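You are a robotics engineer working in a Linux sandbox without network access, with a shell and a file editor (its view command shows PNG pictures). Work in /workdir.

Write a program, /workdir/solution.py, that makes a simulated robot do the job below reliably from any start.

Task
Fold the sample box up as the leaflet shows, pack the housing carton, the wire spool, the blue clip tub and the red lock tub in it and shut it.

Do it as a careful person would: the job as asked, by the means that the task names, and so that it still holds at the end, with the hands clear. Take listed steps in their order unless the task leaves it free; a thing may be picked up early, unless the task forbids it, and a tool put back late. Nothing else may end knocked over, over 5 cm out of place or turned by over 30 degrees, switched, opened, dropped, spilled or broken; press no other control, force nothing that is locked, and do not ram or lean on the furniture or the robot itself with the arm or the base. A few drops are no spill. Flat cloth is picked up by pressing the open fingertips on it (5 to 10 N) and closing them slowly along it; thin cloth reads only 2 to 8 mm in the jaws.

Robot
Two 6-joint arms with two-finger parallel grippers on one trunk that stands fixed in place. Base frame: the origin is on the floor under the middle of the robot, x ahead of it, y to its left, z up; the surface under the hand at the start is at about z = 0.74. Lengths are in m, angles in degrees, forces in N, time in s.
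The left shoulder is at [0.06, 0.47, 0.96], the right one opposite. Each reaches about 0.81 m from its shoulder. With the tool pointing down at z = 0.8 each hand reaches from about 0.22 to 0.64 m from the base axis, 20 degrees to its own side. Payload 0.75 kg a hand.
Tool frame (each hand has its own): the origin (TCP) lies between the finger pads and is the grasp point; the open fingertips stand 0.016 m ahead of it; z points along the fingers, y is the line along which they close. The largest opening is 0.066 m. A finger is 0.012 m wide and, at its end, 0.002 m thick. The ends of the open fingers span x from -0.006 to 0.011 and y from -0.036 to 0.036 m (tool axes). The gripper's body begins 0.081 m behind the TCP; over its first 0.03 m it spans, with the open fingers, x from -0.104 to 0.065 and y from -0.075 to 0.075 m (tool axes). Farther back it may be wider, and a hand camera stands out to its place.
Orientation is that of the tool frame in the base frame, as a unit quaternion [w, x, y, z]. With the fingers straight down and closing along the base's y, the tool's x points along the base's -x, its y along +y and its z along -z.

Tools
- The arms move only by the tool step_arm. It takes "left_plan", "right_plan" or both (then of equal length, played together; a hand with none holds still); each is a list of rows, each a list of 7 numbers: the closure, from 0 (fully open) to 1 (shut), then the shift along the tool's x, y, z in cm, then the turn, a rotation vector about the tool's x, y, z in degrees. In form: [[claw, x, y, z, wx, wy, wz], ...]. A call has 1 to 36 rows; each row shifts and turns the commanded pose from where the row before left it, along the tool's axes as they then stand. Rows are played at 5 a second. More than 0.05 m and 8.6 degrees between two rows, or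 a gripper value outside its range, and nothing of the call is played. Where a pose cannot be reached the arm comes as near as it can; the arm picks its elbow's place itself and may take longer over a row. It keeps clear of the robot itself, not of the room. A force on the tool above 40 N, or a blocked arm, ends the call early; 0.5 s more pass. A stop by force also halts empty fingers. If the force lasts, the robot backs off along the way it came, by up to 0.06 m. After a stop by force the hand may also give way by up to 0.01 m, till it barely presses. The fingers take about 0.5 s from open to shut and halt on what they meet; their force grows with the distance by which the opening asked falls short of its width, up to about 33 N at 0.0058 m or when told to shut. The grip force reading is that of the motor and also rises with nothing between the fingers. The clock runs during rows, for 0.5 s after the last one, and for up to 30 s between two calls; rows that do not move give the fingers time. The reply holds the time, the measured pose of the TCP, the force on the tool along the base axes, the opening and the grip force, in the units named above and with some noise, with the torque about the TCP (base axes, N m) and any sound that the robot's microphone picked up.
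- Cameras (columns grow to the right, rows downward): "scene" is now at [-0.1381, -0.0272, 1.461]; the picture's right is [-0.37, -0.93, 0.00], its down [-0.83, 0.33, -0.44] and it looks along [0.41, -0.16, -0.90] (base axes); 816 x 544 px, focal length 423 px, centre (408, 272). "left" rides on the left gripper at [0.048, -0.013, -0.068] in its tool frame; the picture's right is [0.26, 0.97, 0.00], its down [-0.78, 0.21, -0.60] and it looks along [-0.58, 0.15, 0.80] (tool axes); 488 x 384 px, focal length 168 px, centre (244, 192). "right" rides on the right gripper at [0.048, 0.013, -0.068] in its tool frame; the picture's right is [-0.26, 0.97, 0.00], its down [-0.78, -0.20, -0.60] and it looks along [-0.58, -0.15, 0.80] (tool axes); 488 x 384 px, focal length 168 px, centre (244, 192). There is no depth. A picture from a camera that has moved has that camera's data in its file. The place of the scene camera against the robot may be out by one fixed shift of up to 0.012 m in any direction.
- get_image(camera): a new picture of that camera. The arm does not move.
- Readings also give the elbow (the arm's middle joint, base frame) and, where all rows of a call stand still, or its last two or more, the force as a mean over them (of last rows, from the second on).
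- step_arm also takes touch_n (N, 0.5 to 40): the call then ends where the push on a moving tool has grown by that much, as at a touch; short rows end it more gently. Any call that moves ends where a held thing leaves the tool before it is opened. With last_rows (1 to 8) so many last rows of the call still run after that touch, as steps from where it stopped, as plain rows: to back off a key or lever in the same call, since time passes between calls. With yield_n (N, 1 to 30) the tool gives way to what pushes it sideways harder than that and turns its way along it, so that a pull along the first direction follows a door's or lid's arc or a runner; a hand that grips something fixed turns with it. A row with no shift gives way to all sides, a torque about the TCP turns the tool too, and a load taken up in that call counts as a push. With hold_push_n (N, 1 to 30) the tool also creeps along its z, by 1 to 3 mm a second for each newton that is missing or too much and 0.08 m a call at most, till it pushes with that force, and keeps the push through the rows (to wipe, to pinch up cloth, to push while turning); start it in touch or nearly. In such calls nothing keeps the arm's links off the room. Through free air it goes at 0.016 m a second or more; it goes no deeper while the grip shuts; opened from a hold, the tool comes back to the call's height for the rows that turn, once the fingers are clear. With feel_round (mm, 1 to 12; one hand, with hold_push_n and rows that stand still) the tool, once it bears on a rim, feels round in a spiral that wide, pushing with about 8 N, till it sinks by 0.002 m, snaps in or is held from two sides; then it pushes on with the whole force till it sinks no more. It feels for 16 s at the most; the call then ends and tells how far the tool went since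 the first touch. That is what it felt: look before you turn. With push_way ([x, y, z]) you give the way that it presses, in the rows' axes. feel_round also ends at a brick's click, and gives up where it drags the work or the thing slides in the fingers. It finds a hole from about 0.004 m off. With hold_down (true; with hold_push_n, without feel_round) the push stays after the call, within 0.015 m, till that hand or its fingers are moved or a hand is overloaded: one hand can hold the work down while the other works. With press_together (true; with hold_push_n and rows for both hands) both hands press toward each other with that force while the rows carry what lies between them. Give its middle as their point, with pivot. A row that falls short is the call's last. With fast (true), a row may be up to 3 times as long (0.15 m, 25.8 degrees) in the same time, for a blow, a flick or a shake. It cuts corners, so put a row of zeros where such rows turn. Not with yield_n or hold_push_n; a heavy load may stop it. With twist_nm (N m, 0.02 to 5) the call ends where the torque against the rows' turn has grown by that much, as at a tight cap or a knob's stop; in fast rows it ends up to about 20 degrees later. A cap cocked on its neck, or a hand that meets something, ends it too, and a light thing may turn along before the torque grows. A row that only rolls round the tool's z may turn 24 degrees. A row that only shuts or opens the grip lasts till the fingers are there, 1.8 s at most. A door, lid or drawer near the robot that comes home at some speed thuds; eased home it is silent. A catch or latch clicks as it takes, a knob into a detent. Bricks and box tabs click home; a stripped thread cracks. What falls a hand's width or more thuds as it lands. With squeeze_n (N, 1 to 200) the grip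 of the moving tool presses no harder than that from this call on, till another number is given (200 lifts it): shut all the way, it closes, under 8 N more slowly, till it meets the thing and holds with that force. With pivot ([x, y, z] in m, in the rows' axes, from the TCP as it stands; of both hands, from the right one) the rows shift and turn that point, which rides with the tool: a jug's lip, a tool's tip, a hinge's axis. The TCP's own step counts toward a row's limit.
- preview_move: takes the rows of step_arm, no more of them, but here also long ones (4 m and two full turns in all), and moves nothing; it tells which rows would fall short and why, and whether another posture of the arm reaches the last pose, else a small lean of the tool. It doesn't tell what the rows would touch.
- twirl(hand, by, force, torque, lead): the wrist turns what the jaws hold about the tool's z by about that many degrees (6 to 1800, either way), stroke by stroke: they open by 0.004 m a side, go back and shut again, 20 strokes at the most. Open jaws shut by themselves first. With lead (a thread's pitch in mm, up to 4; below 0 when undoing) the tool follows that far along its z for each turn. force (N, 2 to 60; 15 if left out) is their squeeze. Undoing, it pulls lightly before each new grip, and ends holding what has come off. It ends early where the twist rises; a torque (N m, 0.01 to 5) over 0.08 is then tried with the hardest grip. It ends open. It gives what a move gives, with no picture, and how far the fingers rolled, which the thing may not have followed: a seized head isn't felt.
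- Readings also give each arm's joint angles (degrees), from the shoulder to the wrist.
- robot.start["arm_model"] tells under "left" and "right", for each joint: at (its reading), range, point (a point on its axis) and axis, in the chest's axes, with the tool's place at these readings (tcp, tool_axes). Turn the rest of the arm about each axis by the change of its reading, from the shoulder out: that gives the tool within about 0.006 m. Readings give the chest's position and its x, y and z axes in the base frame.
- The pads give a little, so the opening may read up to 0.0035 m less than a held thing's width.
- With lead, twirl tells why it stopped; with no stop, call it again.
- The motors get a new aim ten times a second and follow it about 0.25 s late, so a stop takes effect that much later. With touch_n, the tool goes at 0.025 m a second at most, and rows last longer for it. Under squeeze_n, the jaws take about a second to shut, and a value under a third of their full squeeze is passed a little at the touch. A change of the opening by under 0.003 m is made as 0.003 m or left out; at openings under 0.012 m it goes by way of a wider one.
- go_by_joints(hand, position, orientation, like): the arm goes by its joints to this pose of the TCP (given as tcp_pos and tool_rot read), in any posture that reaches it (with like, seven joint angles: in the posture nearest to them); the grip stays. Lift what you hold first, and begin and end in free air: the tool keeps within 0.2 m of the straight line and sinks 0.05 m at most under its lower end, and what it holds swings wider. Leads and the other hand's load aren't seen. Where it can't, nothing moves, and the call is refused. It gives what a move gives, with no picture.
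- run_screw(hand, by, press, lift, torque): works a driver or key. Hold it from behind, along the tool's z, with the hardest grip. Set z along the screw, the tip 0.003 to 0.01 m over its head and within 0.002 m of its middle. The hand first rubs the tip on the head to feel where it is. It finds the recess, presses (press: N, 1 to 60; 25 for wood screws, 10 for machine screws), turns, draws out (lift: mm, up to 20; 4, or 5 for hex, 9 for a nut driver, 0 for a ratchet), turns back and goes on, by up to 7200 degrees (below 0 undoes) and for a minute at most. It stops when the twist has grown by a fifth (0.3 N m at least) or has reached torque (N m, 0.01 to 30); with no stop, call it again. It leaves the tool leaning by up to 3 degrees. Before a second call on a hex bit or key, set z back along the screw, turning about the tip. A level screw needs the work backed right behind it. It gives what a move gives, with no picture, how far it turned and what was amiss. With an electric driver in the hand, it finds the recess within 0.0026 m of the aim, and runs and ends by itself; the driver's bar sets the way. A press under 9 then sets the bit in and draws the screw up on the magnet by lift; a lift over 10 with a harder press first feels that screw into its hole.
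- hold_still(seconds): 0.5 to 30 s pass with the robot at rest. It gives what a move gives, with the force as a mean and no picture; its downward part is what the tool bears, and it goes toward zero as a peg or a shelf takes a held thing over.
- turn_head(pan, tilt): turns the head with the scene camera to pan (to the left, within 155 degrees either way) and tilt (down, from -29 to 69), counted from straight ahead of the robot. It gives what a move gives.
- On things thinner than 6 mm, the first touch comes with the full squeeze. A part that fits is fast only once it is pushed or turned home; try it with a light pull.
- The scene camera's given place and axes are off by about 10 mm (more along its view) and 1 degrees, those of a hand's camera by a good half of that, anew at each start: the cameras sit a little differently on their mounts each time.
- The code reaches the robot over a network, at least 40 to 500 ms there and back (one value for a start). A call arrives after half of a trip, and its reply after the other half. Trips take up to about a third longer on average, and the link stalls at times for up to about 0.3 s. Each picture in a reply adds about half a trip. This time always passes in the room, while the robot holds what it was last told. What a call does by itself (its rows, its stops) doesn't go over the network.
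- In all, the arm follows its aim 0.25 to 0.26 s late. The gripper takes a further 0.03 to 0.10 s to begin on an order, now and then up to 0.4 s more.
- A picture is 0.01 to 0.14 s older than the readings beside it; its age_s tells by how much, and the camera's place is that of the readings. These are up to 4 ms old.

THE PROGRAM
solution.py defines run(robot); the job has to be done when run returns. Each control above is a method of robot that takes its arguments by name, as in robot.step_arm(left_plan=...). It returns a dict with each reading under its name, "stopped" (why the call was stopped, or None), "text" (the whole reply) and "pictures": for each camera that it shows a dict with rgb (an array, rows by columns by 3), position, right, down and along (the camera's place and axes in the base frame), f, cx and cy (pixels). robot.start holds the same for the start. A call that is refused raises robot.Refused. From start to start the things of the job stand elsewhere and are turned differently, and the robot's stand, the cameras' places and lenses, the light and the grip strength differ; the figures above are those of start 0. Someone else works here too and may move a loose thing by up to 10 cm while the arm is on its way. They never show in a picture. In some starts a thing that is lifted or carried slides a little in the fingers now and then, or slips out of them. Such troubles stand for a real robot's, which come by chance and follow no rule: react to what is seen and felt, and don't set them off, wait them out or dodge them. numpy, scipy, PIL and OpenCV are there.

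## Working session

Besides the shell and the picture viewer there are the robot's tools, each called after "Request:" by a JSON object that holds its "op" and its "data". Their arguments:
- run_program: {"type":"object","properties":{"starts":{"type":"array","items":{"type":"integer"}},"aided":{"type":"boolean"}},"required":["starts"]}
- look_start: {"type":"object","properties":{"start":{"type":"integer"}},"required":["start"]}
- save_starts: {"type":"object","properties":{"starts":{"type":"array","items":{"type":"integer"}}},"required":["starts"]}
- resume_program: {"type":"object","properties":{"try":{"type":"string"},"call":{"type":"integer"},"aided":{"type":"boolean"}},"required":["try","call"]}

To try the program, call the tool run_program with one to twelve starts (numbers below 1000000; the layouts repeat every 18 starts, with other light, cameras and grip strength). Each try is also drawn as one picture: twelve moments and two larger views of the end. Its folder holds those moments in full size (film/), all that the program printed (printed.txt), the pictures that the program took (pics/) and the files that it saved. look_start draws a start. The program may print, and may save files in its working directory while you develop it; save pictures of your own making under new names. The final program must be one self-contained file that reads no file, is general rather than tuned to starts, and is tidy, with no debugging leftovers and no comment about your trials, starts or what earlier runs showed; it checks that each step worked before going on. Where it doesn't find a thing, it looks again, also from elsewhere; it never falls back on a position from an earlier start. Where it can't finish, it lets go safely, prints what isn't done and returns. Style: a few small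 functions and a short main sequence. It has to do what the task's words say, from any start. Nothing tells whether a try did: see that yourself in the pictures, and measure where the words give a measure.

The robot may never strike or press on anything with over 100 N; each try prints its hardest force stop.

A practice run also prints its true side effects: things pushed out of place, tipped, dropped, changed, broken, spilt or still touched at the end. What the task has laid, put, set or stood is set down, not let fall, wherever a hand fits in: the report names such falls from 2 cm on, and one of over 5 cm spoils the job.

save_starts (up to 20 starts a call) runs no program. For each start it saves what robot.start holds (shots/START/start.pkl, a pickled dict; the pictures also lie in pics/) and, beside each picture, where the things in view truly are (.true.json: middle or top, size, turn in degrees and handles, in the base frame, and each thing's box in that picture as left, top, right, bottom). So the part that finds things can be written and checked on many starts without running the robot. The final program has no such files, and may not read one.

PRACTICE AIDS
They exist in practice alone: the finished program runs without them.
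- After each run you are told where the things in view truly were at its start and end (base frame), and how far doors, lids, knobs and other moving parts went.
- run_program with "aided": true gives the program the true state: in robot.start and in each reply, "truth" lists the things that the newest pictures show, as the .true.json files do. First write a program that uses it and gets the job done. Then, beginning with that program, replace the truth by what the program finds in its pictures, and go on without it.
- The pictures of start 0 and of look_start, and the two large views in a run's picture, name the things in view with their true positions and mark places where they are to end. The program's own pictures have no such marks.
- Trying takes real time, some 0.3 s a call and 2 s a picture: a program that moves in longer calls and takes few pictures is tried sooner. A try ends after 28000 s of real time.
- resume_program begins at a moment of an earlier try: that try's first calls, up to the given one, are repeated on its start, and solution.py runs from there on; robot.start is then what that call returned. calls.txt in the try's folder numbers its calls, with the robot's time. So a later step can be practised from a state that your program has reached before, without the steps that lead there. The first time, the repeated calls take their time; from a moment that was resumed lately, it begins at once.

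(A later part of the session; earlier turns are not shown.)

```bash
cd /workdir && sed -n 1,450p solution.py
```

```text
"""Fold the sample box, pack the four parts in it and shut it.

Lengths are in mm, angles in degrees (joints in radians); poses are 4 x 4 matrices.
"""
from collections import namedtuple
from contextlib import suppress
from itertools import product

import cv2
import numpy as np
from scipy.optimize import least_squares
from scipy.spatial.transform import Rotation

X, Y, Z = np.eye(3)
TABLE = 740.0
CARD = 3.0
OPEN = 66.0


class Trouble(Exception):
    """A step did not work."""


def need(condition, complaint):
    if not condition:
        raise Trouble(complaint)


# ---------------------------------------------------------------- geometry

def sin(angle):
    return np.sin(np.radians(angle))


def cos(angle):
    return np.cos(np.radians(angle))


def unit(v):
    return v / (np.linalg.norm(v, axis=-1, keepdims=True) + 1e-12)


def distance(points, place):
    """The level distance of points from a place."""
    return np.linalg.norm(np.asarray(points)[..., :2] - place[:2], axis=-1)


def pose_of(rot, pos):
    pose = np.eye(4)
    pose[:3, :3], pose[:3, 3] = rot, pos
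    return pose


def shift(x=0.0, y=0.0, z=0.0):
    return pose_of(np.eye(3), (x, y, z))


def turn(axis, angle=1.0):
    return pose_of(cv2.Rodrigues(np.radians(angle) * np.asarray(axis, float))[0], 0)


def inv(pose):
    return pose_of(pose[:3, :3].T, -pose[:3, :3].T @ pose[:3, 3])


def apply(pose, points):
    return np.asarray(points) @ pose[:3, :3].T + pose[:3, 3]


def rotvec(pose):
    return Rotation.from_matrix(pose[:3, :3]).as_rotvec(degrees=True)


def blend(a, b, t):
    return pose_of((a @ turn(rotvec(inv(a) @ b), t))[:3, :3], (1 - t) * a[:3, 3] + t * b[:3, 3])


def strides(change, length, angle):
    """How many steps of at most this length and angle a change of pose takes."""
    return max(np.linalg.norm(change[:3, 3]) / length, np.linalg.norm(rotvec(change)) / angle)


def sweep(start, end, step=6.0):
    return np.linspace(start, end, int(abs(end - start) / step) + 2)


def tip(camera=1, finger=0.0):
    """The hand pointing down, closing along x, with a fingertip place at the origin.

    camera: the side (+y or -y) its camera is on; finger: that place's x from the jaws' middle.
    """
    axes = np.c_[camera * Y, camera * X, -Z]
    return shift(-finger) @ pose_of(axes, 0) @ shift(-3.4, 0, -16)


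def camera_pose(picture):
    axes = Rotation.from_matrix(np.c_[picture["right"], picture["down"], picture["along"]])
    return pose_of(axes.as_matrix(), 1e3 * np.array(picture["position"]))


def nudge(twist, pivot=(0, 0, 0)):
    """A small shift and turn (six numbers) about a pivot."""
    return shift(*twist[:3]) @ shift(*pivot) @ turn(twist[3:6]) @ inv(shift(*pivot))


def twist_of(change, pivot=(0, 0, 0)):
    return np.r_[apply(change, pivot) - pivot, rotvec(change)]

# ---------------------------------------------------------------- arms

# A leg of a hand's move: its pose, opening and push at the end (N; downward or a vector), the
# least number of rows, the most mm in a row, and where across the jaws the push acts.
Step = namedtuple("Step", "pose gap push rows pace on", defaults=(None, None, None, 1, 20.0, 0.0))
JOINTS = [0, 1, 3, 4, 5, 6]
ELBOW_UP = np.radians([50, 25, 75, 0, 70, 0])
STIFFNESS = 1e3 * np.array([55, 265, 227, 12, 37, 12])
HAND = list(product((-104, 65), (-75, 75), (-81, -111)))


class Arm:
    """One arm; its commands allow for joint offsets, sag, friction and the wanted push."""

    def __init__(self, name, start):
        model, chest = start["arm_model"][name], np.array(start["chest position"])
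        self.name = name
        self.zero = np.radians(model["at"])[JOINTS]
        self.limits = np.radians(model["range"])[JOINTS]
        self.points = 1e3 * (np.array(model["point"])[JOINTS] + chest)
        self.axes = unit(np.array(model["axis"])[JOINTS])
        axes = Rotation.from_matrix(np.transpose(model["tool_axes"])).as_matrix()
        self.home = pose_of(axes, 1e3 * (model["tcp"] + chest))
        self.shoulder = self.points[0]
        self.offset = np.zeros(6)
        self.read(start)
        self.given_mount = self.mount = inv(self.reading) @ camera_pose(start["pictures"][name])
        self.gap, self.way_back = self.opening, []
        self.settle(self.reading, self.joints)

    def read(self, reply):
        w, x, y, z = reply[self.name + "_tool_rot"]
        rot = Rotation.from_quat([x, y, z, w]).as_matrix()
        self.reading = pose_of(rot, 1e3 * np.array(reply[self.name + "_tcp_pos"]))
        self.joints = self.refine(np.radians(reply[self.name + "_joint angles"])[JOINTS],
                                  self.reading)
        self.opening = 1e3 * reply[self.name + "_opening"]
        self.grip = reply[self.name + "_grasp_force"]
        self.force = np.linalg.norm(reply[self.name + "_contact_force"])

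    def settle(self, command, joints):
        self.command, self.wanted, self.heading = command, joints, np.zeros(6)
        self.aim, self.wrench = self.forward(joints + self.offset)[0], np.zeros(6)

    def forward(self, joints):
        """The tool's pose and Jacobian at these joint angles."""
        pose, points, axes = np.eye(4), [], []
        for point, axis, angle in zip(self.points, self.axes, np.degrees(joints - self.zero)):
            points.append(apply(pose, point))
            axes.append(pose[:3, :3] @ axis)
            rot = turn(axis, angle)[:3, :3]
            pose = pose @ pose_of(rot, point - rot @ point)
        pose = pose @ self.home
        return pose, np.c_[np.cross(axes, pose[:3, 3] - points), axes].T

    def refine(self, joints, pose, damping=1e-4):
        """One Newton step of the joints towards this pose."""
        weights = np.repeat([1e-3, 1], 3)
        now, jac = self.forward(joints)
        error = weights * np.r_[pose[:3, 3] - now[:3, 3], np.radians(rotvec(pose @ inv(now)))]
        jac = weights[:, None] * jac
        change = np.linalg.solve(jac.T @ jac + damping * np.eye(6), jac.T @ error)
        return joints + change / max(1, np.abs(change).max() / 0.3)

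    def inverse(self, pose, near=None):
        """Joint readings at which the tool truly has this pose."""
        joints = (ELBOW_UP if near is None else near) + self.offset
        for _ in range(60):
            joints, before = self.refine(joints, pose, 1e-6), joints
            if np.abs(joints - before).max() < 1e-4:
                break
        miss = np.linalg.norm(self.forward(joints)[0][:3, 3] - pose[:3, 3])
        joints = joints - self.offset
        if near is None:
            joints = (joints + np.pi) % (2 * np.pi) - np.pi
        allowed = (self.limits[:, 0] < joints) & (joints < self.limits[:, 1])
        need(miss < 0.1 and allowed.all(), f"the {self.name} hand cannot reach its place")
        return joints

    def margin(self, path):
        """How far (degrees) the joints stay from their limits along a path of poses."""
        joints, least = None, np.inf
        try:
            for pose in path:
                x, _, z = apply(pose, HAND).T
                need(((x > 178) | (z > 848)).all(), "the robot's platform is in the way")
                joints = self.inverse(pose, joints)
                least = min(least, np.abs(joints[:, None] - self.limits).min())
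        except Trouble:
            return -1.0
        return np.degrees(least)

    def easiest(self, paths):
        return max(paths, key=lambda key: self.margin(paths[key]))

    @property
    def pose(self):
        return self.forward(self.joints + self.offset)[0]

    def command_for(self, joints, heading=0.0, wrench=(0,) * 6):
        """The pose to command so that the soft joints come to rest at these readings."""
        jac = self.forward(joints)[1]
        lever = -jac[2] / 1e3
        sag = np.array([0, 2.7, 0.9, 2.6, 1.8, 0]) * lever
        friction = np.array([0.18, 0.25 + 1.7 * abs(lever[1]), 0.48, 0.18, 0.28, 0.24])
        lead = np.radians(friction * heading - sag) + jac.T @ wrench / STIFFNESS
        return self.forward(joints + lead)[0]

    def row(self, pose, gap, wrench):
        joints = self.inverse(pose, self.wanted)
        self.heading = np.clip(self.heading + np.degrees(joints - self.wanted) / 0.06, -1, 1)
        command = self.command_for(joints, self.heading, wrench)
        change = inv(self.command) @ command
        change = blend(np.eye(4), change, 1 / max(1, strides(change, 48, 8.4)))
        self.command, self.wanted = self.command @ change, joints
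        closure = 1.0 if gap < 10 else max(0.0, 1 - gap / OPEN)
        return [float(v) for v in (closure, *change[:3, 3] / 10, *rotvec(change))]

    def rows(self, steps):
        """The rows of step_arm that take the hand through these steps."""
        rows = []
        for step in steps:
            pose = self.aim if step.pose is None else step.pose
            gap = self.gap if step.gap is None else step.gap
            wrench = self.wrench
            if step.push is not None:
                force = -step.push * Z if np.isscalar(step.push) else np.array(step.push)
                wrench = np.r_[force, np.cross(pose[:3, :3] @ (3.4, step.on, 16), force)]
            count = int(np.ceil(max(step.rows, strides(inv(self.aim) @ pose, step.pace, 6.01))))
            for t in np.arange(1, count + 1) / count:
                rows.append(self.row(blend(self.aim, pose, t), self.gap + t * (gap - self.gap),
                                     self.wrench + t * (wrench - self.wrench)))
            self.aim, self.gap, self.wrench = pose, gap, wrench
        return rows


class Body:
    """Both arms and the link to the robot."""

    def __init__(self, robot, start):
        self.robot, self.clicks = robot, 0
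        self.arms = self.left, self.right = Arm("left", start), Arm("right", start)

    def take(self, reply, moved):
        """Take in a reply; after a stop both arms are commanded to where they stand."""
        self.reply = reply
        self.clicks += reply["text"].count("click")
        for arm in self.arms:
            arm.read(reply)
        if reply["stopped"]:
            for arm in self.arms:
                arm.command = arm.command_for(arm.joints)
            for arm in moved:
                arm.settle(arm.command, arm.joints)
                arm.gap = arm.opening
            raise Trouble(reply["stopped"])
        if "out of reach" in reply["text"]:
            for arm in moved:
                need(strides(inv(arm.aim) @ arm.pose, 12, 8) < 1, f"the {arm.name} hand fell short")

    def jump(self, arm, pose):
        """Go through free air by the joints; this also pins down the commanded pose."""
        joints = arm.inverse(pose)
        command = arm.command_for(joints)
        x, y, z, w = Rotation.from_matrix(command[:3, :3]).as_quat().tolist()
        try:
            reply = self.robot.go_by_joints(
                hand=arm.name, position=(command[:3, 3] / 1e3).tolist(), orientation=[w, x, y, z],
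                like=np.degrees(np.insert(joints, 2, 0)).tolist())
        except self.robot.Refused as refusal:
            raise Trouble(str(refusal)) from None
        arm.settle(command, joints)
        self.take(reply, [arm])

    def move(self, arm, *steps, **options):
        self.move_both({arm: steps}, **options)

    def move_both(self, plans, **options):
        """Play each arm's steps; nothing moves unless all of them can be reached."""
        before = {arm: dict(vars(arm)) for arm in plans}
        try:
            plans = {arm: arm.rows(steps) for arm, steps in plans.items()}
        except Trouble:
            for arm in plans:
                vars(arm).update(before[arm])
            raise
        count = max(map(len, plans.values()))
        for rows in plans.values():
            rows += [rows[-1][:1] + [0.0] * 6] * (count - len(rows))
        for i in range(0, count, 36):
            part = {arm.name + "_plan": rows[i:i + 36] for arm, rows in plans.items()}
            self.take(self.robot.step_arm(**part, **options), plans)

    def stroke(self, arm, step, helper):
        """A step in which the card may slide out of the fingers while the helper holds the box."""
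        for _ in range(4):
            try:
                return self.move(arm, step)
            except Trouble as trouble:
                need("left the tool" in str(trouble), str(trouble))
                self.move(helper, Step(rows=2))

    def release(self, arm, gap=24):
        arm.way_back = []
        self.move(arm, Step(gap=gap, push=0, rows=3), Step(arm.aim @ shift(z=-60)),
                  Step(gap=60, rows=2))

    def park(self, *arms):
        for arm in arms or self.arms:
            spot = shift(230, 420 * np.sign(arm.shoulder[1]), 1060) @ turn(Z, 90) @ tip()
            if strides(inv(arm.aim) @ spot, 50, 20) > 1:
                self.jump(arm, spot)

    def let_go(self):
        """Set down what is held up, open the hands and lift them clear."""
        for arm in sorted(self.arms, key=lambda arm: (len(arm.way_back), -arm.pose[2, 3])):
            if arm.way_back and arm.opening > 1:
                arm.gap = 0
                with suppress(Trouble):
                    self.move(arm, *[Step(pose, pace=10) for pose in arm.way_back])
            if arm.pose[2, 3] < TABLE + 220:
                with suppress(Trouble):
                    if arm.opening > 1:
                        self.release(arm, np.clip(arm.opening + 14, 24, OPEN))
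                with suppress(Trouble):
                    self.move(arm, Step(push=0), Step(shift(z=90) @ arm.aim), squeeze_n=200)

# ---------------------------------------------------------------- the box

def both_sides(half):
    return half + [(x, -y) for x, y in reversed(half)]


def mirrored(outline):
    return [(x, -y) for x, y in reversed(outline)]


def ear(length):
    return [(0, 2.9), (length, 2.9), (length, 35.2), (length - 20.4, 45.3), (0, 45.3)]


WING = [(0, 4.4), (16.2, 12.6), (28.7, 28.4), (39.3, 49.1), (39.3, 131.4), (0, 146.7)]
# Each panel: parent, hinge place and heading in the parent, outline. A panel's x runs away
# from its hinge and its z is the normal of its inner face. The base's y points to the front wall.
PANELS = {
    "base": (None, (0, 0), 0, both_sides([(-86.5, -81.5), (86.5, -81.5)])),
    "far side": ("base", (86.5, 0), 0, both_sides([(0, -78), (47.2, -78)])),
    "near side": ("base", (-86.5, 0), 180, both_sides([(0, -78), (47.2, -78)])),
    "far front ear": ("far side", (0, 78), 90, mirrored(ear(60))),
    "far back ear": ("far side", (0, -78), -90, ear(55.2)),
    "near front ear": ("near side", (0, -78), -90, ear(60)),
    "near back ear": ("near side", (0, 78), 90, mirrored(ear(55.2))),
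    "front": ("base", (0, 81.5), 90, both_sides([(0, -87.9), (47, -87.9)])),
    "top": ("front", (47, 0), 0, both_sides([(0, -87.9), (6.8, -87.9)])),
    "inner": ("top", (6.8, 0), 0, both_sides([(0, -82.8), (44.8, -82.8)])),
    "back": ("base", (0, -81.5), -90, both_sides([(0, -86.6), (47.1, -86.6)])),
    "lid": ("back", (47.1, 0), 0, both_sides([(0, -82), (152.9, -82)])),
    "flap": ("lid", (152.9, 0), 0, both_sides([(0, -77.8), (39.2, -65.8)])),
    "far wing": ("lid", (0, 82), 90, mirrored(WING)),
    "near wing": ("lid", (0, -82), -90, WING),
}
HINGES = list(PANELS)[1:]
SLOT = [(29.6, 72.6), (29.6, 76.4), (65.3, 76.4), (65.3, 72.6)]
CUTS = {
    "base": [SLOT, [(-x, y) for x, y in reversed(SLOT)]],
    "inner": [both_sides([(0, -82.8), (44.8, -82.8), (44.8, -64.3), (47.8, -64.3),
                          (47.8, -30.7), (44.8, -30.7)])],
}
Edges = namedtuple("Edges", "points outward along motion free")


def lying(x, y, yaw):
    return shift(x, y, TABLE + CARD / 2) @ turn(Z, yaw)


def levelled(pose):
    return lying(*pose[:2, 3], rotvec(pose)[2])


class Box:
    """Where the blank lies and how far each crease is folded."""

    def __init__(self, pose, angles=None):
        self.pose, self.angles = pose, dict.fromkeys(HINGES, 0.0) | (angles or {})

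    def bent(self, **angles):
        return Box(self.pose, self.angles | angles)

    def frame(self, name, angle=None):
        parent, place, heading, _ = PANELS[name]
        if parent is None:
            return self.pose
        angle = self.angles[name] if angle is None else angle
        return self.frame(parent) @ shift(*place) @ turn(Z, heading) @ turn(Y, -angle)

    def frames(self):
        return np.array([self.frame(name) for name in PANELS])

    def nudged(self, change, pivot):
        angles = {name: self.angles[name] + step for name, step in zip(HINGES, change[6:])}
        return Box(nudge(change, pivot) @ self.pose, angles)

    def covers(self, eye, points):
        """For each panel and point: whether the panel lies between the eye and the point."""
        covered = []
        for frame, (*_, outline) in zip(self.frames(), PANELS.values()):
            start, ends = apply(inv(frame), eye), apply(inv(frame), points)
            share = (start[2] - np.sign(start[2]) * CARD / 2) / (start[2] - ends[:, 2] + 1e-9)
            hits = start + share[:, None] * (ends - start)
            ahead = (1 - share) * np.linalg.norm(ends - start, axis=1)
            covered.append((share > 0) & (ahead > 1) & inside(outline, hits))
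        return np.array(covered)

    def rims(self):
        """Points on the cut edges and creases."""
        points, _, owner, _ = BORDERS
        frames = self.frames()[owner]
        return np.einsum("nij,nj->ni", frames[:, :3, :3], points) + frames[:, :3, 3]

    def standing(self):
        points = self.rims()
        return points[points[:, 2] > TABLE + 15]

    def edges(self, eye):
        """The cut edges that can be seen from the eye, and the creases that form the outline."""
        _, outward, owner, crease = BORDERS
        frames, points = self.frames(), self.rims()
        rot = frames[owner, :3, :3]
        outward = np.einsum("nij,nj->ni", rot, outward)
        normal, ray = rot[:, :, 2], unit(points - eye)
        along, facing = np.cross(normal, outward), (ray * normal).sum(1, keepdims=True)
        aside = unit(np.cross(ray, along)) * np.sign(-facing)
        points = points + CARD / 2 * np.where(crease, aside, -np.sign(facing) * normal)
        free = ~self.covers(eye, eye + 9 * (points + CARD * aside - eye)).any(0)
        distinct = np.where(crease[:, 0], free, np.abs(facing[:, 0]) > 0.1)
        seen = distinct & ~self.covers(eye, points).any(0)
        motion = np.cross(points[:, None] - frames[1:, :3, 3], frames[1:, :3, 1])
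        motion *= np.radians(1) * CARRIED[owner][:, :, None]
        return Edges(*(v[seen] for v in (points, aside, along, motion, free)))


def inside(outline, points):
```

```bash
cd /workdir && sed -n 806,998p solution.py; sed -n 1185,1236p solution.py; sed -n 1378,1556p solution.py; sed -n 1700,1800p solution.py
```

```text
def pointing(way, camera):
    """Tool axes with the fingers along one direction and the camera towards another."""
    side = unit(np.cross(way, camera))
    return pose_of(np.c_[np.cross(side, way), side, way], 0)


def viewpoint(arm, target, away, across, roll, span):
    """A pose from which the hand's camera sees the target, as far as the arm reaches."""
    out = unit((target - arm.shoulder) * (1, 1, 0))
    way = unit(out * sin(away) + np.cross(Z, out) * sin(across) - Z * cos(away))
    place = target - way * span
    beyond = distance(place - 150 * way, arm.shoulder) - 520
    if beyond > 0:
        place = place - beyond * out + Z * min(beyond / 3, 60)
        way = unit(way + 0.6 * min(beyond / 150, 1) * out)
    return shift(*place) @ pointing(way, -out) @ turn(Z, roll)


def best_fit(picture, boxes, spread, pivot, reach):
    """Fit each box; the first is preferred unless the picture speaks for another."""
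    fits = [picture.fit(box, spread, pivot, picture.card_edge, (reach, 16, 10, 6, 4, 3, 2))
            for box in boxes]
    scores = [picture.evidence(fit.model) + 40 * fit.support for fit in fits]
    scores[0] += 4
    return fits[np.argmax(scores)]


def maybe(creases, *rests):
    """Angles at which a crease, or a chain of them, may have come to rest."""
    return [dict(zip(creases.split(", "), np.atleast_1d(angles))) for angles in rests]


def any_rest(crease):
    return maybe(crease, 0, 12, 25, 42, 60, 80)


FRONT_RESTS = maybe("front, top, inner", (0, 0, 0), (27, 1, 1), (45, 10, 5), (50, 45, 8),
                    (50, 55, 35), (50, 52, 60), (90, 85, 95))
LID_RESTS = maybe("back, lid", (0, 0), (14, 2), (16, 26), (36, 3), (45, 25), (45, 45),
                  (88, 75), (88, 92))


class Looker(Body):
    """Knows where the box and the parts are."""

    def __init__(self, robot, start):
        super().__init__(robot, start)
        self.gains = {name: colour_gains(data) for name, data in start["pictures"].items()}
        self.shots, self.stays, self.fingers, self.brightest = [], [], {}, {}
        self.box, self.parts, self.packed = Box(lying(400, -150, 0)), {}, False
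        self.scene_error, self.shunned, self.creased = np.eye(4), [], set()

    def picture(self, arm):
        data = self.robot.get_image(camera=arm.name)["pictures"][arm.name]
        arm.joints = arm.refine(arm.joints, camera_pose(data) @ inv(arm.given_mount))
        return Picture(data, arm.pose @ arm.mount, self.gains[arm.name])

    def overview(self):
        self.park()
        data = self.robot.get_image(camera="scene")["pictures"]["scene"]
        return Picture(data, inv(self.scene_error) @ camera_pose(data), self.gains["scene"])

    def lookouts(self):
        """Pictures of the whole bench, from one place after the other."""
        yield self.overview()
        for arm in self.arms:
            self.jump(arm, viewpoint(arm, np.r_[380, arm.shoulder[1] / 4, TABLE], 0, 0, 0, 260))
            picture = self.picture(arm)
            self.park(arm)
            yield picture

    def spread(self, slid, tilt, unsure=()):
        """How far the box's pose and each crease may differ from what is known of them."""
        return np.r_[slid, slid, 3 * tilt, tilt, tilt, slid / 3,
                     [8 if name in unsure else 2 if self.box.angles[name] > 3 else 0.2
                      for name in HINGES]]

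    def search(self, picture, radius=160, turned=32, tilt=0.4, others=()):
        """The box as a picture of the whole bench shows it; others are angles it may have."""
        known = Box(levelled(self.box.pose), self.box.angles)
        rough = [find_box(picture, known.bent(**other), radius, turned) for other in [{}, *others]]
        fit = best_fit(picture, rough, self.spread(10, tilt), picture.pose[:3, 3], 16)
        return fit

    def take_stock(self):
        """Find the box and the loose parts; a part that is hidden stays where it was last seen."""
        found = False
        for picture in self.lookouts():
            if not found:
                fit = self.search(picture)
                found = fit.support > 0.45
                self.box = Box(levelled(fit.model.pose), self.box.angles) if found else self.box
            for name in [] if self.packed else PARTS:
                area = (self.parts[name], 130) if name in self.parts else (BENCH, (240, 480))
                pose = find_part(picture, name, *area)
                if pose is not None:
                    self.parts[name] = pose
            if found and len(self.parts) == len(PARTS):
                return picture
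        raise Trouble(f"not to be seen: {', '.join(PARTS.keys() - self.parts) or 'the box'}")

    def look_round(self):
        """Look for the box all over the bench, with the head turned one way after the other."""
        for pan in 0, -20, 20:
            self.robot.turn_head(pan=pan, tilt=58)
            fit = self.search(self.overview(), 350, 180, 1.2)
            if fit.support > 0.45:
                break
        return fit

    def shot_count(self, arm):
        return sum(shot.arm is arm for shot in self.shots)

    def calibrate(self, views):
        """Look at the lying box from several postures and learn the arms' and cameras' errors."""
        before = self.search(self.overview(), tilt=1.2) if self.stays else self.look_round()
        need(before.support > 0.45, "the box is not to be seen")
        self.box = Box(levelled(before.model.pose), self.box.angles)
        self.stays.append(self.box.pose)
        earlier = list(self.shots)
        for arm in self.right, self.left:
            for x, y, *view in views:
                with suppress(Trouble):
                    self.jump(arm, viewpoint(arm, apply(self.box.pose, (x, y, 0)), *view))
                    self.shoot(arm)
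            self.park(arm)
        picture = self.overview()
        after = best_fit(picture, [before.model], self.spread(2, 0.2), picture.pose[:3, 3], 16)
        if after.support < 0.45 or strides(inv(before.model.pose) @ after.model.pose, 3, 1) > 1:
            self.shots = earlier
            self.adjust()
            raise Trouble("the box moved while it was looked at")
        for arm in self.arms:
            need(self.shot_count(arm) > 2, f"the {arm.name} camera saw too little")
            self.find_fingers(arm)
        self.adjust()
        self.scene_error = self.scene_error @ after.model.pose @ inv(self.box.pose)

    def shoot(self, arm):
        """Add a picture of the box to the calibration."""
        picture, pivot = self.picture(arm), arm.pose[:3, 3]
        brightest = self.brightest.setdefault(arm, picture)
        brightest.rgb = np.maximum(brightest.rgb, picture.rgb)
        known = self.shot_count(arm) > 2
        boxes = [self.box] if known else [self.box, find_box(picture, self.box, 70, 12)]
        spread = np.r_[np.repeat([4, 1.5] if known else [12, 4], 3), self.spread(0, 0)[6:]]
        fit = best_fit(picture, boxes, spread, pivot, 24)
        if fit.support > 0.4:
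            self.shots.append(shot_of(arm, picture, fit, pivot, (0.5, 0.17), len(self.stays) - 1))
            self.adjust()

    def find_fingers(self, arm):
        """Place the hand's camera against its open fingers, which stay dark in all its pictures."""
        if arm not in self.fingers:
            picture, spread = self.brightest[arm], np.repeat([4, 0.7], 3)
            picture.pose = arm.mount
            fit = picture.fit(Fingers(np.eye(4)), spread, 0 * Z, picture.finger_edge)
            self.fingers[arm] = shot_of(arm, picture, fit, 0 * Z, (0.2, 0.1), None)

    def adjust(self):
        self.stays = explain(self.arms, self.shots + list(self.fingers.values()), self.stays)
        self.box = Box(self.stays[-1], self.box.angles)

    def glance(self, arm, *doubts, slid=6):
        """Update the box if the hand's picture shows it well; each doubt lists other angles."""
        picture, box = self.picture(arm), self.box
        for others in doubts or [[]]:
            box = Box(levelled(box.pose), box.angles)
            boxes = [box] + [box.bent(**angles) for angles in others]
            spread = self.spread(slid, 0.4, set().union(*others))
            fit = best_fit(picture, boxes, spread, arm.pose[:3, 3], 4 * slid)
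            box = fit.model
        if fit.support > 0.35:
            self.box = box
        return fit.support > 0.35

    def see(self, arm, *doubts):
        need(self.glance(arm, *doubts), "the box is not where it should be")

    def inspect(self, arm, y, *doubts):
        """See the box from well above its near side."""
        self.jump(arm, self.box.pose @ shift(-70, y, 200) @ turn(Z, 90) @ tip())
        self.see(arm, *doubts)


# ---------------------------------------------------------------- moving the parts

SLOTS = list(product((32, -32), (-34, 30)))
LEANS = (0, 12, 22, 30, 37)
ABOVE = 1e5 * Z

LID_PARTS = WINGS + ["flap"]


def pinching(panel, reach, along=0.0, camera=1, slant=0.0):
    """The hand taking a panel by its faces, its fingertips `reach` from the hinge."""
    return panel @ shift(reach, along) @ turn(Z, slant) @ turn(Y, 90) @ tip(camera)


def length_of(name):
    return max(x for x, _ in PANELS[name][3])


def sprung(angle):
    """Where a crease comes to rest after a fold to this angle."""
    return max(0.0, 0.56 * (angle - 9))


def between(start, end, count):
    return np.linspace(start, end, count + 1)[1:]


class Folder(Packer):
    """Makes the folds."""

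    def expect(self, names, angle):
        self.box = self.box.bent(**dict.fromkeys(names, angle))

    def stays_folded(self, name, least):
        if self.box.angles[name] < least:
            self.creased.discard(name)
            raise Trouble(f"the {name} does not stay folded")

    def holds(self, arm, layers=1):
        need(CARD * layers - 2.3 < arm.opening < 1.5 + 3.6 * layers,
             f"the {arm.name} hand lost the card")

    def grasp(self, arm, grip, layers=1):
        """Pinch a standing panel; grip gives the hand's pose for the box as last seen."""
        self.jump(arm, grip() @ shift(z=-75))
        self.move(arm, Step(grip() @ shift(z=-60), 40))
        self.glance(arm, slid=4)
        self.move(arm, Step(grip() @ shift(z=-30)), Step(grip(), pace=10), Step(gap=0, rows=4),
                  Step(rows=2))
        self.holds(arm, layers)

    def roll(self, arm, held, start, most, end, rows=25, push=None):
        """Roll a pinched panel over, keep it there so that the crease sets, and bring it back."""
        self.move(arm, *[Step(held(angle), push=push) for angle in sweep(start, most)],
                  Step(rows=rows))
        self.move(arm, *[Step(held(angle)) for angle in sweep(most, end)], Step(push=0))
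        self.holds(arm)


    # the ears

    def pin(self, arm, y, lean=0, force=12):
        """Hold the blank down with the fingertips, the hand leaning to its own side."""
        side = np.sign(arm.shoulder[1])
        down = shift(0, y, CARD / 2) @ turn(X, -lean * side) @ tip(-side)
        self.jump(arm, shift(z=110) @ self.box.pose @ down)
        self.move(arm, Step(shift(z=80) @ self.box.pose @ down, 60))
        self.see(arm)
        self.move(arm, Step(self.box.pose @ down, 0, pace=12), Step(push=force, rows=2))

    def unpin(self, arm):
        self.move(arm, Step(push=0), Step(shift(z=100) @ arm.aim))

    def fold_ear(self, arm, name):
        """Pinch an ear from above and roll it well past its place."""
        side, up = PANELS[name][0], np.sign(PANELS[name][3][0][1])
        reach, most, rest = (40, 160, 90) if name in BACK_EARS else (33, 146, 84)

        def held(angle, camera):
            panel = self.box.bent(**{side: 87}).frame(name, angle)
            return pinching(panel, reach, 24 * up, camera, 90 * up)

        start = self.box.angles[name]
        camera = arm.easiest({c: [held(a, c) for a in (start, 80, most)] for c in (1, -1)})
        self.grasp(arm, lambda: held(start, camera))
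        self.roll(arm, lambda angle: held(angle, camera), start, most, rest)
        self.expect([name], rest)
        self.creased.add(name)
        self.release(arm)
        self.see(arm, maybe(name, 40))
        self.stays_folded(name, 58)

    def fold_pinned(self, arm, names, helper, y):
        """Make the folds that are still to be made while the helper pins the blank."""
        self.pin(helper, y)
        for name in names:
            if name not in self.creased:
                (self.square_side if name in SIDES else self.fold_ear)(arm, name)
        self.unpin(helper)

    # the front wall

    def at_front(self, x, z, lean, gap, along=0):
        """The left hand leaning outward, its inner fingertip placed from the front crease."""
        return self.box.frame("front", 0) @ shift(x, along, z) @ turn(Y, lean) @ tip(1, -gap / 2)

    def pushing(self, front, top, inner, lean, gap, force, along=0):
        """That fingertip pushing on the inner wall, with the three creases at these angles."""
        wall = self.box.bent(front=front, top=top, inner=inner).frame("inner")
        x, _, z = apply(inv(self.box.frame("front", 0)) @ wall, (26, 0, -3))
        return Step(self.at_front(x, z, lean, gap, along), gap, force * wall[:3, 2], pace=7)

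    def lift_front(self):
        """Lift the blank by a side, get a finger under the front wall and bend it up."""
        left, right = self.arms
        self.jump(left, self.at_front(130, 90, 42, 0, 35))
        self.hold_side(right, "near side", 30)
        right.way_back = [right.aim]
        self.move_both({right: [Step(shift(z=60) @ right.aim, pace=8)],
                        left: [Step(self.at_front(125, 10, 42, 0, 35), 0, pace=10)]})
        self.move(left, Step(self.at_front(72, 9, 42, 0, 35), pace=8))
        under = self.pushing(20, 4, 4, 42, 0, 1, 35)
        self.move_both({right: [Step(right.way_back[0], rows=8), Step(push=10, rows=2)],
                        left: [Step(rows=3), under._replace(rows=6)]})
        self.move(left, *[self.pushing(a, 5, 4, 42, 0, a / 30, 35) for a in (32, 45, 60)],
                  Step(rows=5), Step(self.at_front(105, 35, 42, 0, 35), push=0, pace=12),
                  Step(self.at_front(135, 60, 42, 0)))
        self.release(right)
        self.see(right, maybe("front", 30))
        need(self.box.angles["front"] > 14, "the front wall would not come up")

    def roll_front(self):
        """Push the front wall up and roll the inner wall over the ears."""
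        left, right = self.arms
        if self.box.angles["top"] + self.box.angles["inner"] > 40:
            self.move(left, Step(self.at_front(60, 76, 43, OPEN), OPEN),
                      Step(self.at_front(-47, 76, 43, OPEN), pace=8),
                      Step(self.at_front(-40, 53, 33, 50), 50, 2, pace=5))
            return need(left.opening < 54, "the inner wall is caught on the ears")
        self.move(left, Step(self.at_front(115, 20, 40, 0), 0, pace=12),
                  self.pushing(22, 1, 1, 40, 0, 0),
                  *[self.pushing(a, 5, 4, 40, 0, a / 30) for a in (35, 50, 65)])
        self.move(left, *[self.pushing(*way) for way in [
            (80, 6, 5, 40, 30, 3), (90, 12, 8, 40, 38, 3), (90, 30, 12, 40, 38, 4)]])
        for way in [(86, 52, 13, 38, 46, 4), (79, 75, 15, 34, 50, 5), (79, 88, 24, 28, 50, 5)]:
            self.stroke(left, self.pushing(*way), right)

    def tuck_front(self):
        """Pull the inner wall down and pinch it to the front wall."""
        left, right = self.arms
        for *place, gap, down in [(-36.5, 35.5, 25, 42, 5), (-32.5, 25, 12, 36, 7),
                                  (-26.5, 13, 0, 30, 7), (-15.5, 12, 0, 17, 2)]:
            self.stroke(left, Step(self.at_front(*place, gap), gap, down, pace=5), right)
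        self.move(left, Step(self.at_front(-7.5, 9, 0, 8), 0, 0, rows=4), Step(rows=3))
        self.holds(left, 3)

    def seat_tabs(self):
        """Wipe one finger down the inner wall, so that its tabs drop into their slots."""
        left, right = self.arms
        outward, left.gap = self.box.pose[:3, 1], left.opening
        with suppress(Trouble):
            self.move(left, Step(self.at_front(-8, 10, 0, 22), 22, 4 * outward, rows=3),
                      Step(self.at_front(-9, 29, 0, 22), push=0, pace=6))
            for x, z, force in [(-8, 25, 4), (-8, 21, 8), (-8, 18, 11), (-8, 15, 7), (-8, 13, 2),
                                (-15, 14, 0)]:
                if self.clicks < 2:
                    wipe = Step(self.at_front(x, z, 0, 22), push=force * (outward - Z), rows=4)
                    brace = Step(push=-force * outward - 15 * Z, rows=4)
                    self.move_both({left: [wipe], right: [brace]})
            self.move_both({left: [Step(push=0, rows=2)], right: [Step(push=15, rows=2)]})
        self.release(left, 30)

    def fold_front(self):
        """Fold the double front wall and press its tabs into their slots."""
        left, right = self.arms
        if self.box.angles["front"] < 14:
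            self.lift_front()
        if self.box.angles["front"] < 80:
            self.jump(left, self.at_front(135, 80, 42, 0))
            self.pin(right, -36, 22, 15)
            self.roll_front()
            self.tuck_front()
            self.seat_tabs()
            self.unpin(right)
            self.park(right)
        self.inspect(left, 20, FRONT_RESTS)
        need(self.box.angles["front"] > 80, "the tabs missed their slots")
        top = self.box.pose @ shift(0, 77, 48.5) @ tip()
        self.move(left, Step(shift(z=25) @ top, 0), Step(top, pace=8), Step(push=22, rows=10),
                  Step(rows=3))
        self.move(left, Step(push=0), Step(shift(z=60) @ top, 60))
        need(self.clicks, "the tabs did not click home")
        self.expect(["front", "top", "inner", *SIDES, *FRONT_EARS], 90)

    # the lid

    def see_lid(self):
        self.inspect(self.right, -150, LID_RESTS, *[maybe(name, 0, 45) for name in LID_PARTS])

    def raise_back(self):
        """Tip the tray forward so that the flap can be pinched, and pull the back wall up by it."""
        left, right = self.arms
        level, grip = self.box, left.aim
        edge = level.pose @ shift(0, 83, -CARD / 2)

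        def tipped(angle):
            return edge @ turn(X, -angle) @ inv(edge)

        def flap(tilt, back, lid, camera):
            box = Box(tipped(tilt) @ level.pose, level.angles).bent(back=back, lid=lid)
            return pinching(box.frame("flap"), 16, 0, camera)

        back, lid = level.angles["back"], level.angles["lid"]
        tilt = max(0, 35 - back - lid)
        hanging, raised, upright = (tilt, back - tilt / 6, lid - tilt / 12), (0, 50, 4), (0, 88, 14)
        camera = right.easiest({c: [flap(*way, c) for way in (hanging, raised, upright)]
                                for c in (1, -1)})
        left.way_back = [grip]
        self.move(left, *[Step(tipped(angle) @ grip) for angle in sweep(0, tilt, 4)])
        self.jump(right, flap(*hanging, camera) @ shift(z=-70))
        self.move(right, Step(flap(*hanging, camera) @ shift(z=-30), OPEN),
                  Step(flap(*hanging, camera), pace=10), Step(gap=0, rows=4), Step(rows=2))
        self.holds(right)
        way = between(hanging, raised, 13)
        self.move_both({
            left: [Step(tipped(angle) @ grip) for angle, *_ in way] + [Step(push=12, rows=2)],
            right: [Step(flap(*angles, camera), pace=40) for angles in way]})
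        left.way_back = []
        self.move(right, *[Step(flap(*way, camera)) for way in between(raised, upright, 11)],
                  Step(rows=10))
        self.holds(right)
        self.move(right, *[Step(flap(*way, camera)) for way in between(upright, (0, 42, 8), 11)])
        self.box = self.box.bent(back=36, lid=3)
        self.release(right, 50)
        self.see_lid()
        need(self.box.angles["back"] > 25, "the back wall would not come up")

        need(seen and self.is_shut(6), "the lid does not stay shut")


# ---------------------------------------------------------------- the job

def stations(start, edge, shoulder):
    """Where the box lies for the far side, the near side and all the rest.

    Each place suits the arms' reach and keeps the creases behind the table's near edge.
    """
    y, farther = np.clip(start[1, 3] + 30, -170, -90), max(0, edge - 263)
    if distance(apply(start, (112, -55, 0)), shoulder) > 540:
        start = lying(max(350, edge + 75), y, rotvec(start)[2])
    sides = {"far side": 70, "near side": 70}
    return [Box(start, sides | {"near side": 0}),
            Box(lying(max(398, edge + 102), y + 10, 0), sides),
            Box(lying(338 + farther, -30 + 0.4 * farther, 0), sides)]


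class Job(Folder):
    """Takes the steps in turn, and again where one did not work."""

    def plan(self):
        """Map the table and choose where the box will lie."""
        self.take_stock()
        picture = self.overview()
        eye = picture.pose[:3, 3]
        things = clearance(shadow(self.box, PLAN, eye)) < 12
        for place in self.places():
            things |= distance(PLAN, place + 12 * unit((place - eye) * (1, 1, 0))) < 54
        bare, low = (bare_table(picture, clearance(things) < 40, blur) for blur in (1, 9))
        edge = PLAN[(bare.sum(1) > 20).argmax(), 0, 0]
        self.table = (bare | things) & (PLAN[..., 0] >= edge)
        self.headroom = clearance(~(low | things | (PLAN[..., 0] < edge + 30)))
        self.stations = stations(self.box.pose, edge, self.right.shoulder)

    def recover(self, doubts):
        """Let go, find the box again and see how far the creases in doubt are folded."""
        self.let_go()
        if doubts:
            fit = self.search(self.overview(), others=doubts[0])
            if fit.support > 0.35:
                self.box = Box(levelled(fit.model.pose), self.box.angles)
            crease = min(doubts[0][0])
            arm = self.left if "front" in crease else self.right
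            self.inspect(arm, -150 if crease == "back" else 20, *doubts * 2)

    def attempt(self, step, station=None, *doubts):
        """Do a step with the box at its station and the way clear, in up to six tries."""
        for tries in range(6):
            try:
                if tries:
                    self.recover(doubts)
                if station is not None:
                    self.take_stock()
                    self.clear_way(self.stations[station:])
                    self.bring(self.stations[station].pose)
                return step()
            except Trouble as trouble:
                print("Trouble:", trouble)
        raise Trouble("too many tries")


def steps(job):
    """The job's steps: what each is for, how it is done, where, and which creases it bends."""
    return [
        ("find the box", lambda: job.calibrate(VIEWS)),
        ("find the parts", job.plan),
        ("fold up the far side", lambda: job.fold_side("far side", -55, -1, job.stations[1].pose),
         0, any_rest("far side")),
        ("fold up the near side", lambda: job.fold_side("near side", 45, 1, job.stations[2].pose),
         1, any_rest("near side")),
        ("measure the box again", lambda: job.calibrate(VIEWS[1:5]), 2),
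        ("square the sides and fold in the back ears",
         lambda: job.fold_pinned(job.right, SIDES + BACK_EARS, job.left, 160),
         2, *map(any_rest, BACK_EARS)),
        ("fold in the front ears", lambda: job.fold_pinned(job.left, FRONT_EARS, job.right, -200),
         2, *map(any_rest, FRONT_EARS)),
        ("fold and lock the front wall", job.fold_front, 2, FRONT_RESTS),
        ("fold the back wall, the wings and the flap", job.fold_lid,
         2, LID_RESTS, *map(any_rest, LID_PARTS)),
        ("pack the parts", job.pack, 2),
        ("shut the lid", job.shut, 2, LID_RESTS, any_rest("flap")),
    ]


def run(robot):
    job = Job(robot, robot.start)
    to_do = steps(job)
    try:
        while to_do:
            job.attempt(*to_do[0][1:])
            to_do.pop(0)
        print("The box is folded, packed and shut.")
    except (Trouble, robot.Refused):
        print("Not done:", "; ".join(step[0] for step in to_do))
    job.let_go()
    with suppress(Trouble):
        job.park()
```

```bash
cd /workdir && ls runs/081_start1113/pics | grep png | tail -42 | tr '\n' ' '; cat dev/tile.py; cat dev/mont.py; cat src/dev.py; cat src/rs.sh; cat src/mk.sh; cat src/final.sh
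```

```text
152_left.png 154_scene.png 155_scene.png 158_left.png 162_right.png 170_right.png 173_right.png 180_right.png 183_right.png 190_right.png 193_right.png 200_right.png 204_scene.png 207_right.png 211_left.png 218_left.png 221_left.png 228_left.png 232_scene.png 236_right.png 244_right.png 248_right.png 266_scene.png 268_left.png 270_scene.png 272_left.png 278_scene.png 280_left.png 282_scene.png 284_left.png 290_scene.png 292_left.png 294_scene.png 296_left.png 302_scene.png 304_left.png 306_scene.png 308_left.png 314_scene.png 316_left.png 318_scene.png 320_left.png import sys,cv2,numpy as np,glob
R=glob.glob(f'/workdir/runs/{sys.argv[1]}*')[0]; sc=float(sys.argv[2]); ims=[]
for n in sys.argv[3:]:
    f=glob.glob(f'{R}/pics/{int(n):03d}_*.png')[0]; im=cv2.imread(f)
    if 'scene' in f: im=im[120:312,280:524]; im=cv2.resize(im,(488,384),interpolation=cv2.INTER_CUBIC)
    im=cv2.resize((255*(im/255.)**.75).astype('u1'),None,fx=sc,fy=sc,interpolation=cv2.INTER_CUBIC); cv2.putText(im,n,(4,16),0,.55,(0,255,255),2); ims.append(im)
c=int(1500//ims[0].shape[1]); ims+=[0*ims[0]]*(-len(ims)%c)
cv2.imwrite('/workdir/v/a.png',np.vstack([np.hstack(ims[i:i+c]) for i in range(0,len(ims),c)]))
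import sys,glob,cv2,numpy as np
# mont.py run [cols] [scale] [select...]
run=sorted(glob.glob(f'/workdir/runs/{sys.argv[1]}*'))[-1]; cols=int(sys.argv[2]); sc=float(sys.argv[3])
fs=[f for f in sorted(glob.glob(run+'/pics/*.png'),key=lambda f:int(f.split('/')[-1].split('_')[0])) if '/000_' not in f]
if len(sys.argv)>4: fs=eval('fs['+sys.argv[4]+']') if ':' in sys.argv[4] else [f for f in fs if f.split('/')[-1].split('_')[0].lstrip('0') in sys.argv[4:]]
ims=[]
for f in fs:
    im=cv2.imread(f)
    if 'scene' in f:
        import json; d=json.load(open(f[:-3]+'json')); Q=(np.array([.37,-.04,.8])-d['position'])@np.c_[d['right'],d['down'],d['along']]
        u,v=d['f']*Q[:2]/Q[2]+[408,272]; w=d['f']*.27/Q[2]; im=cv2.warpAffine(im,np.array([[244/w,0,244-u*244/w],[0,244/w,192-v*244/w]]),(488,384),flags=cv2.INTER_CUBIC)
    im=(255*(im/255.)**.75).astype('u1'); im=cv2.resize(im,None,fx=sc,fy=sc,interpolation=cv2.INTER_CUBIC if sc>1 else cv2.INTER_AREA); cv2.putText(im,f.split('/')[-1][:-4],(4,16),0,.55,(0,255,255),2); ims.append(im)
while len(ims)%cols: ims.append(ims[0]*0)
cv2.imwrite('/workdir/v/a.png',np.vstack([np.hstack(ims[i:i+cols]) for i in range(0,len(ims),cols)]))
from lib import *
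import lib,pickle,sys,os,shutil,glob,traceback,time
NAMES={'right side':'near side','left side':'far side','right front ear':'near front ear','left front ear':'far front ear','right back ear':'near back ear','left back ear':'far back ear','front wall':'front','wall top':'top','inner wall':'inner','back wall':'back','lid':'lid','lid flap':'flap','left lid wing':'far wing','right lid wing':'near wing'}
np.set_printoptions(suppress=True,precision=1,linewidth=200)
def short(n): return ''.join(w[0] for w in n.split()) if ' ' in n else n
fm=lambda v,d=0:','.join(f'{x:.{d}f}' for x in v)
class Link:
    def __init__(s,robot,owner): s.r,s.o,s.Refused=robot,owner,robot.Refused
    def __getattr__(s,k):
        def f(**a):
            s.o.n+=1; r=getattr(s.r,k)(**a); s.o.learn(r); return r
        return f
class Dev(Job):
    def __init__(s,robot,resume=None):
        s.out=open('out.txt','w'); s.states={}; shutil.copy('/workdir/src/lib.py','lib_copy.txt'); s.scores=[]
        if resume:
            best=None
            for f in glob.glob(f'/workdir/runs/{resume}*/state.pkl'):
                S=pickle.load(open(f,'rb')); t=min(S,key=lambda t:abs(t-robot.start['time'])); e=abs(t-robot.start['time'])
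                if best is None or e<best[0]: best=e,S,t
            _,S,t=best; s.states={k:v for k,v in S.items() if k<=t}
            vars(s).update(pickle.loads(S[t])); s.robot=Link(robot,s); s.clicks=getattr(s,'clicks',0); s.shunned=getattr(s,'shunned',[]); s.creased=getattr(s,'creased',set()); s.headroom=getattr(s,'headroom',np.full(PLAN.shape[:2],99,'f4')); s.say('resumed at',t,robot.start['time']); s.shown={}; s.learn(robot.start)
            if 'left_tcp_pos' in robot.start:
                for a in s.arms: a.read(robot.start)
        else:
            s.truth=Box(lying(0,0,0)); s.tilt=0; s.shown={}; s.n=0; s.things={}; s.stage=0; s.learn(robot.start); Job.__init__(s,Link(robot,s),robot.start)
    def say(s,*a): print(s.n,*a,file=s.out,flush=True)
    def learn(s,r):
        s.truth=Box(s.truth.pose,s.truth.angles); s.time=r.get('time',0) or getattr(s,'time',0); s.aided=bool(r.get('truth')) or getattr(s,'aided',False)
        for x in r.get('truth') or []:
            if x['name']=='sample box': s.truth.pose=lying(x['centre'][0]*1e3,x['centre'][1]*1e3,x['yaw']+180); s.tilt=(round(x['centre'][2]*1e3-741.5),x['tilt'])
            elif x['name'][11:] in NAMES: s.truth.angles[NAMES[x['name'][11:]]]=x['now']
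            else: s.things[x['name']]=x
    def save(s):
        s.states[s.time]=pickle.dumps({k:v for k,v in vars(s).items() if k not in('out','states','robot','brightest','table')}|{'brightest':{}}|({'table':s.table} if hasattr(s,'table') else {}))
    def flush(s): pickle.dump(s.states,open('state.pkl','wb'))
    def jump(s,a,p):
        try: Job.jump(s,a,p); s.save()
        finally: s.changes('jump '+a.name[0])
    def changes(s,tag=None):
        b=s.truth; now={short(k):round(v) for k,v in b.angles.items()}; now['@']=fm([*b.pose[:2,3],rotvec(b.pose)[2]])+(str(s.tilt) if s.tilt and (abs(s.tilt[0])>1 or s.tilt[1]) else '')
        for k in PARTS:
            if k in s.things: t=s.things[k]; now[short(k)+'@']=fm(np.array(t['centre'])*1e3-[0,0,751])+(f" tilt{t['tilt']}" if t.get('tilt') else '')
        d=' '.join(f'{k}={v}' for k,v in now.items() if (v!=s.shown.get(k) if '@' in k else abs(v-s.shown.get(k,0))>1) and not s.shown.update({k:v}))
        if tag and d: s.say(tag,d)
        return d
    def move_both(s,plans,**k):
        try: Job.move_both(s,plans,**k); s.save()
        finally:
            f=sys._getframe(1)
            while f.f_code.co_name in('move','move_both','stroke'): f=f.f_back
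            for a in plans: s.note(f.f_code.co_name,a)
    def picture(s,arm):
        p=Job.picture(s,arm); os.makedirs('d',exist_ok=True); pickle.dump(dict(pose=p.pose,tool=arm.pose,gains=s.gains[arm.name],box=s.box,truth=s.truth,tilt=s.tilt,gap=arm.opening,things=s.things,parts=s.parts),open(f'd/{s.n:03d}_{arm.name}.pkl','wb')); return p
    def note_fit(s,arm,picture,fit):
        m=fit.model; who=arm.name[0] if arm else 'scene'
        if not isinstance(m,Box): s.say('fingers',f's{fit.support:.2f}',fm(twist_of(m.pose),1))
        elif s.aided:
            d=inv(s.truth.pose)@m.pose; s.say('fit',who,f's{fit.support:.2f}',fm(d[:3,3],1),fm(rotvec(d),1),*[f'{short(k)}={v:.0f}/{s.truth.angles[k]:.0f}' for k,v in m.angles.items() if abs(v-s.truth.angles[k])>4])
        else: s.say('fit',who,f's{fit.support:.2f}',fm([*m.pose[:3,3],rotvec(m.pose)[2]]),*[f'{short(k)}={v:.0f}' for k,v in m.angles.items() if v>2])
    def note_part(s,name,pose):
        t=s.things.get(name); s.say('part',short(name),f's{SC[-1]:.2f}',None if pose is None else fm(pose[:2,3]-(np.array(t['centre'][:2])*1e3 if t else 0),1),f"y{(rotvec(pose)[2]-t['yaw']+90)%180-90:.0f}" if t and pose is not None and 'carton' in name else '')
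    def pick(s,arm,name,goal,leans):
        s.say('pick',arm.name[0],short(name),fm(s.parts[name][:2,3]),'->',fm(goal[:2,3])); p,h=Job.pick(s,arm,name,goal,leans); s.say('lean',fm(np.degrees(np.arcsin(h[:2,2])))); return p,h
    def note(s,tag,a):
        Bi=inv(s.truth.pose if s.aided else s.box.pose); p=apply(Bi@a.pose,(3.4,0,16)); e=p-apply(Bi@a.aim,(3.4,0,16))
        ex=[l for l in s.reply['text'].split('\n') if any(w in l for w in('sound','click','thud','hear','stopped in','out of reach'))]
        r=Bi[:3,:3]@rotvec(a.pose@inv(a.aim))
        s.say(tag[:8],a.name[0],fm(p),'e',fm(e),*(['r',fm(r)] if np.abs(r).max()>1.5 else []),f'g{a.opening:.0f}/{a.grip:.0f} F{np.linalg.norm(s.reply[a.name+"_contact_force"]):.0f}',s.changes(),*[x[:200] if 'reach' in x else x[:70] for x in ex])
    def let_go(s): s.say('LET GO'); Job.let_go(s)
    def go(s,until=99,tries=4):
        S=steps(s)
        def loud(*a):
            tb=traceback.extract_tb(sys.exc_info()[2]); s.say('TROUBLE',*a[1:],'<'.join(f.name for f in tb[::-1][1:5])); print(s.n,S[s.stage][0],':',*a[1:]); s.troubles+=1
            if s.troubles>=tries: raise SystemError('enough')
        lib.print=loud; s.troubles=0
        try:
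            while s.stage<min(until,len(S)):
                s.say('=====',s.stage,S[s.stage][0],round(s.time)); s.save(); s.attempt(*S[s.stage][1:]); s.stage+=1; s.flush()
                if s.stage in(1,5):
                    for a in s.arms: s.say(a.name,np.degrees(a.offset),twist_of(a.mount@inv(a.given_mount),a.mount[:3,3]))
                if s.stage==2: s.say('stations',*[fm(b.pose[:2,3]) for b in s.stations])
            s.let_go(); s.park(); print('done',s.stage,round(s.time))
        except (Trouble,SystemError) as e: print('failed',s.stage,e)
        finally: s.flush(); s.changes('end')
SC=[0]
def match_part(*a,f=lib.match_part):
    r=f(*a); SC.append(r[0]); return r
lib.match_part=match_part
def run(robot): Dev(robot).go(tries=3)
#!/bin/bash
# rs.sh RUN [until] [tries]: solution.py goes on from a saved state
echo "def run(robot): Dev(robot,resume='$1').go(until=${2:-99},tries=${3:-3})" > /tmp/rs.py; bash /workdir/src/mk.sh /tmp/rs.py
#!/bin/bash
# mk.sh [experiment file]: development build
cd /workdir/src; cat a_base.py b_arm.py c_box.py d_see.py d2_find.py e_look.py f_pack.py g_fold.py h_main.py > lib.py; (echo "import sys; sys.dont_write_bytecode=True; sys.path.insert(0,'/workdir/src'); from dev import *"; cat "${@:-/dev/null}") > ../solution.py; python3 -B -c "import dev"
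#!/bin/bash
# builds the self-contained program without the development hooks
cd /workdir/src; bash mk.sh; python3 - <<'P'
import re
s=open('lib.py').read()
s=re.sub(r'    def note_\w+\(self, \*a\):\n        pass\n\n','',s)
s=re.sub(r' *self\.note_\w+\(.*\)\n','',s)
assert 'note_' not in s
open('../solution.py','w').write(s); compile(s,'s','exec')
P
```

```bash
cd /workdir && python3 dev/tile.py 081_start1113 1.0 228 244 248 268 272 284 296 308 320
```

```text
(no output)
```

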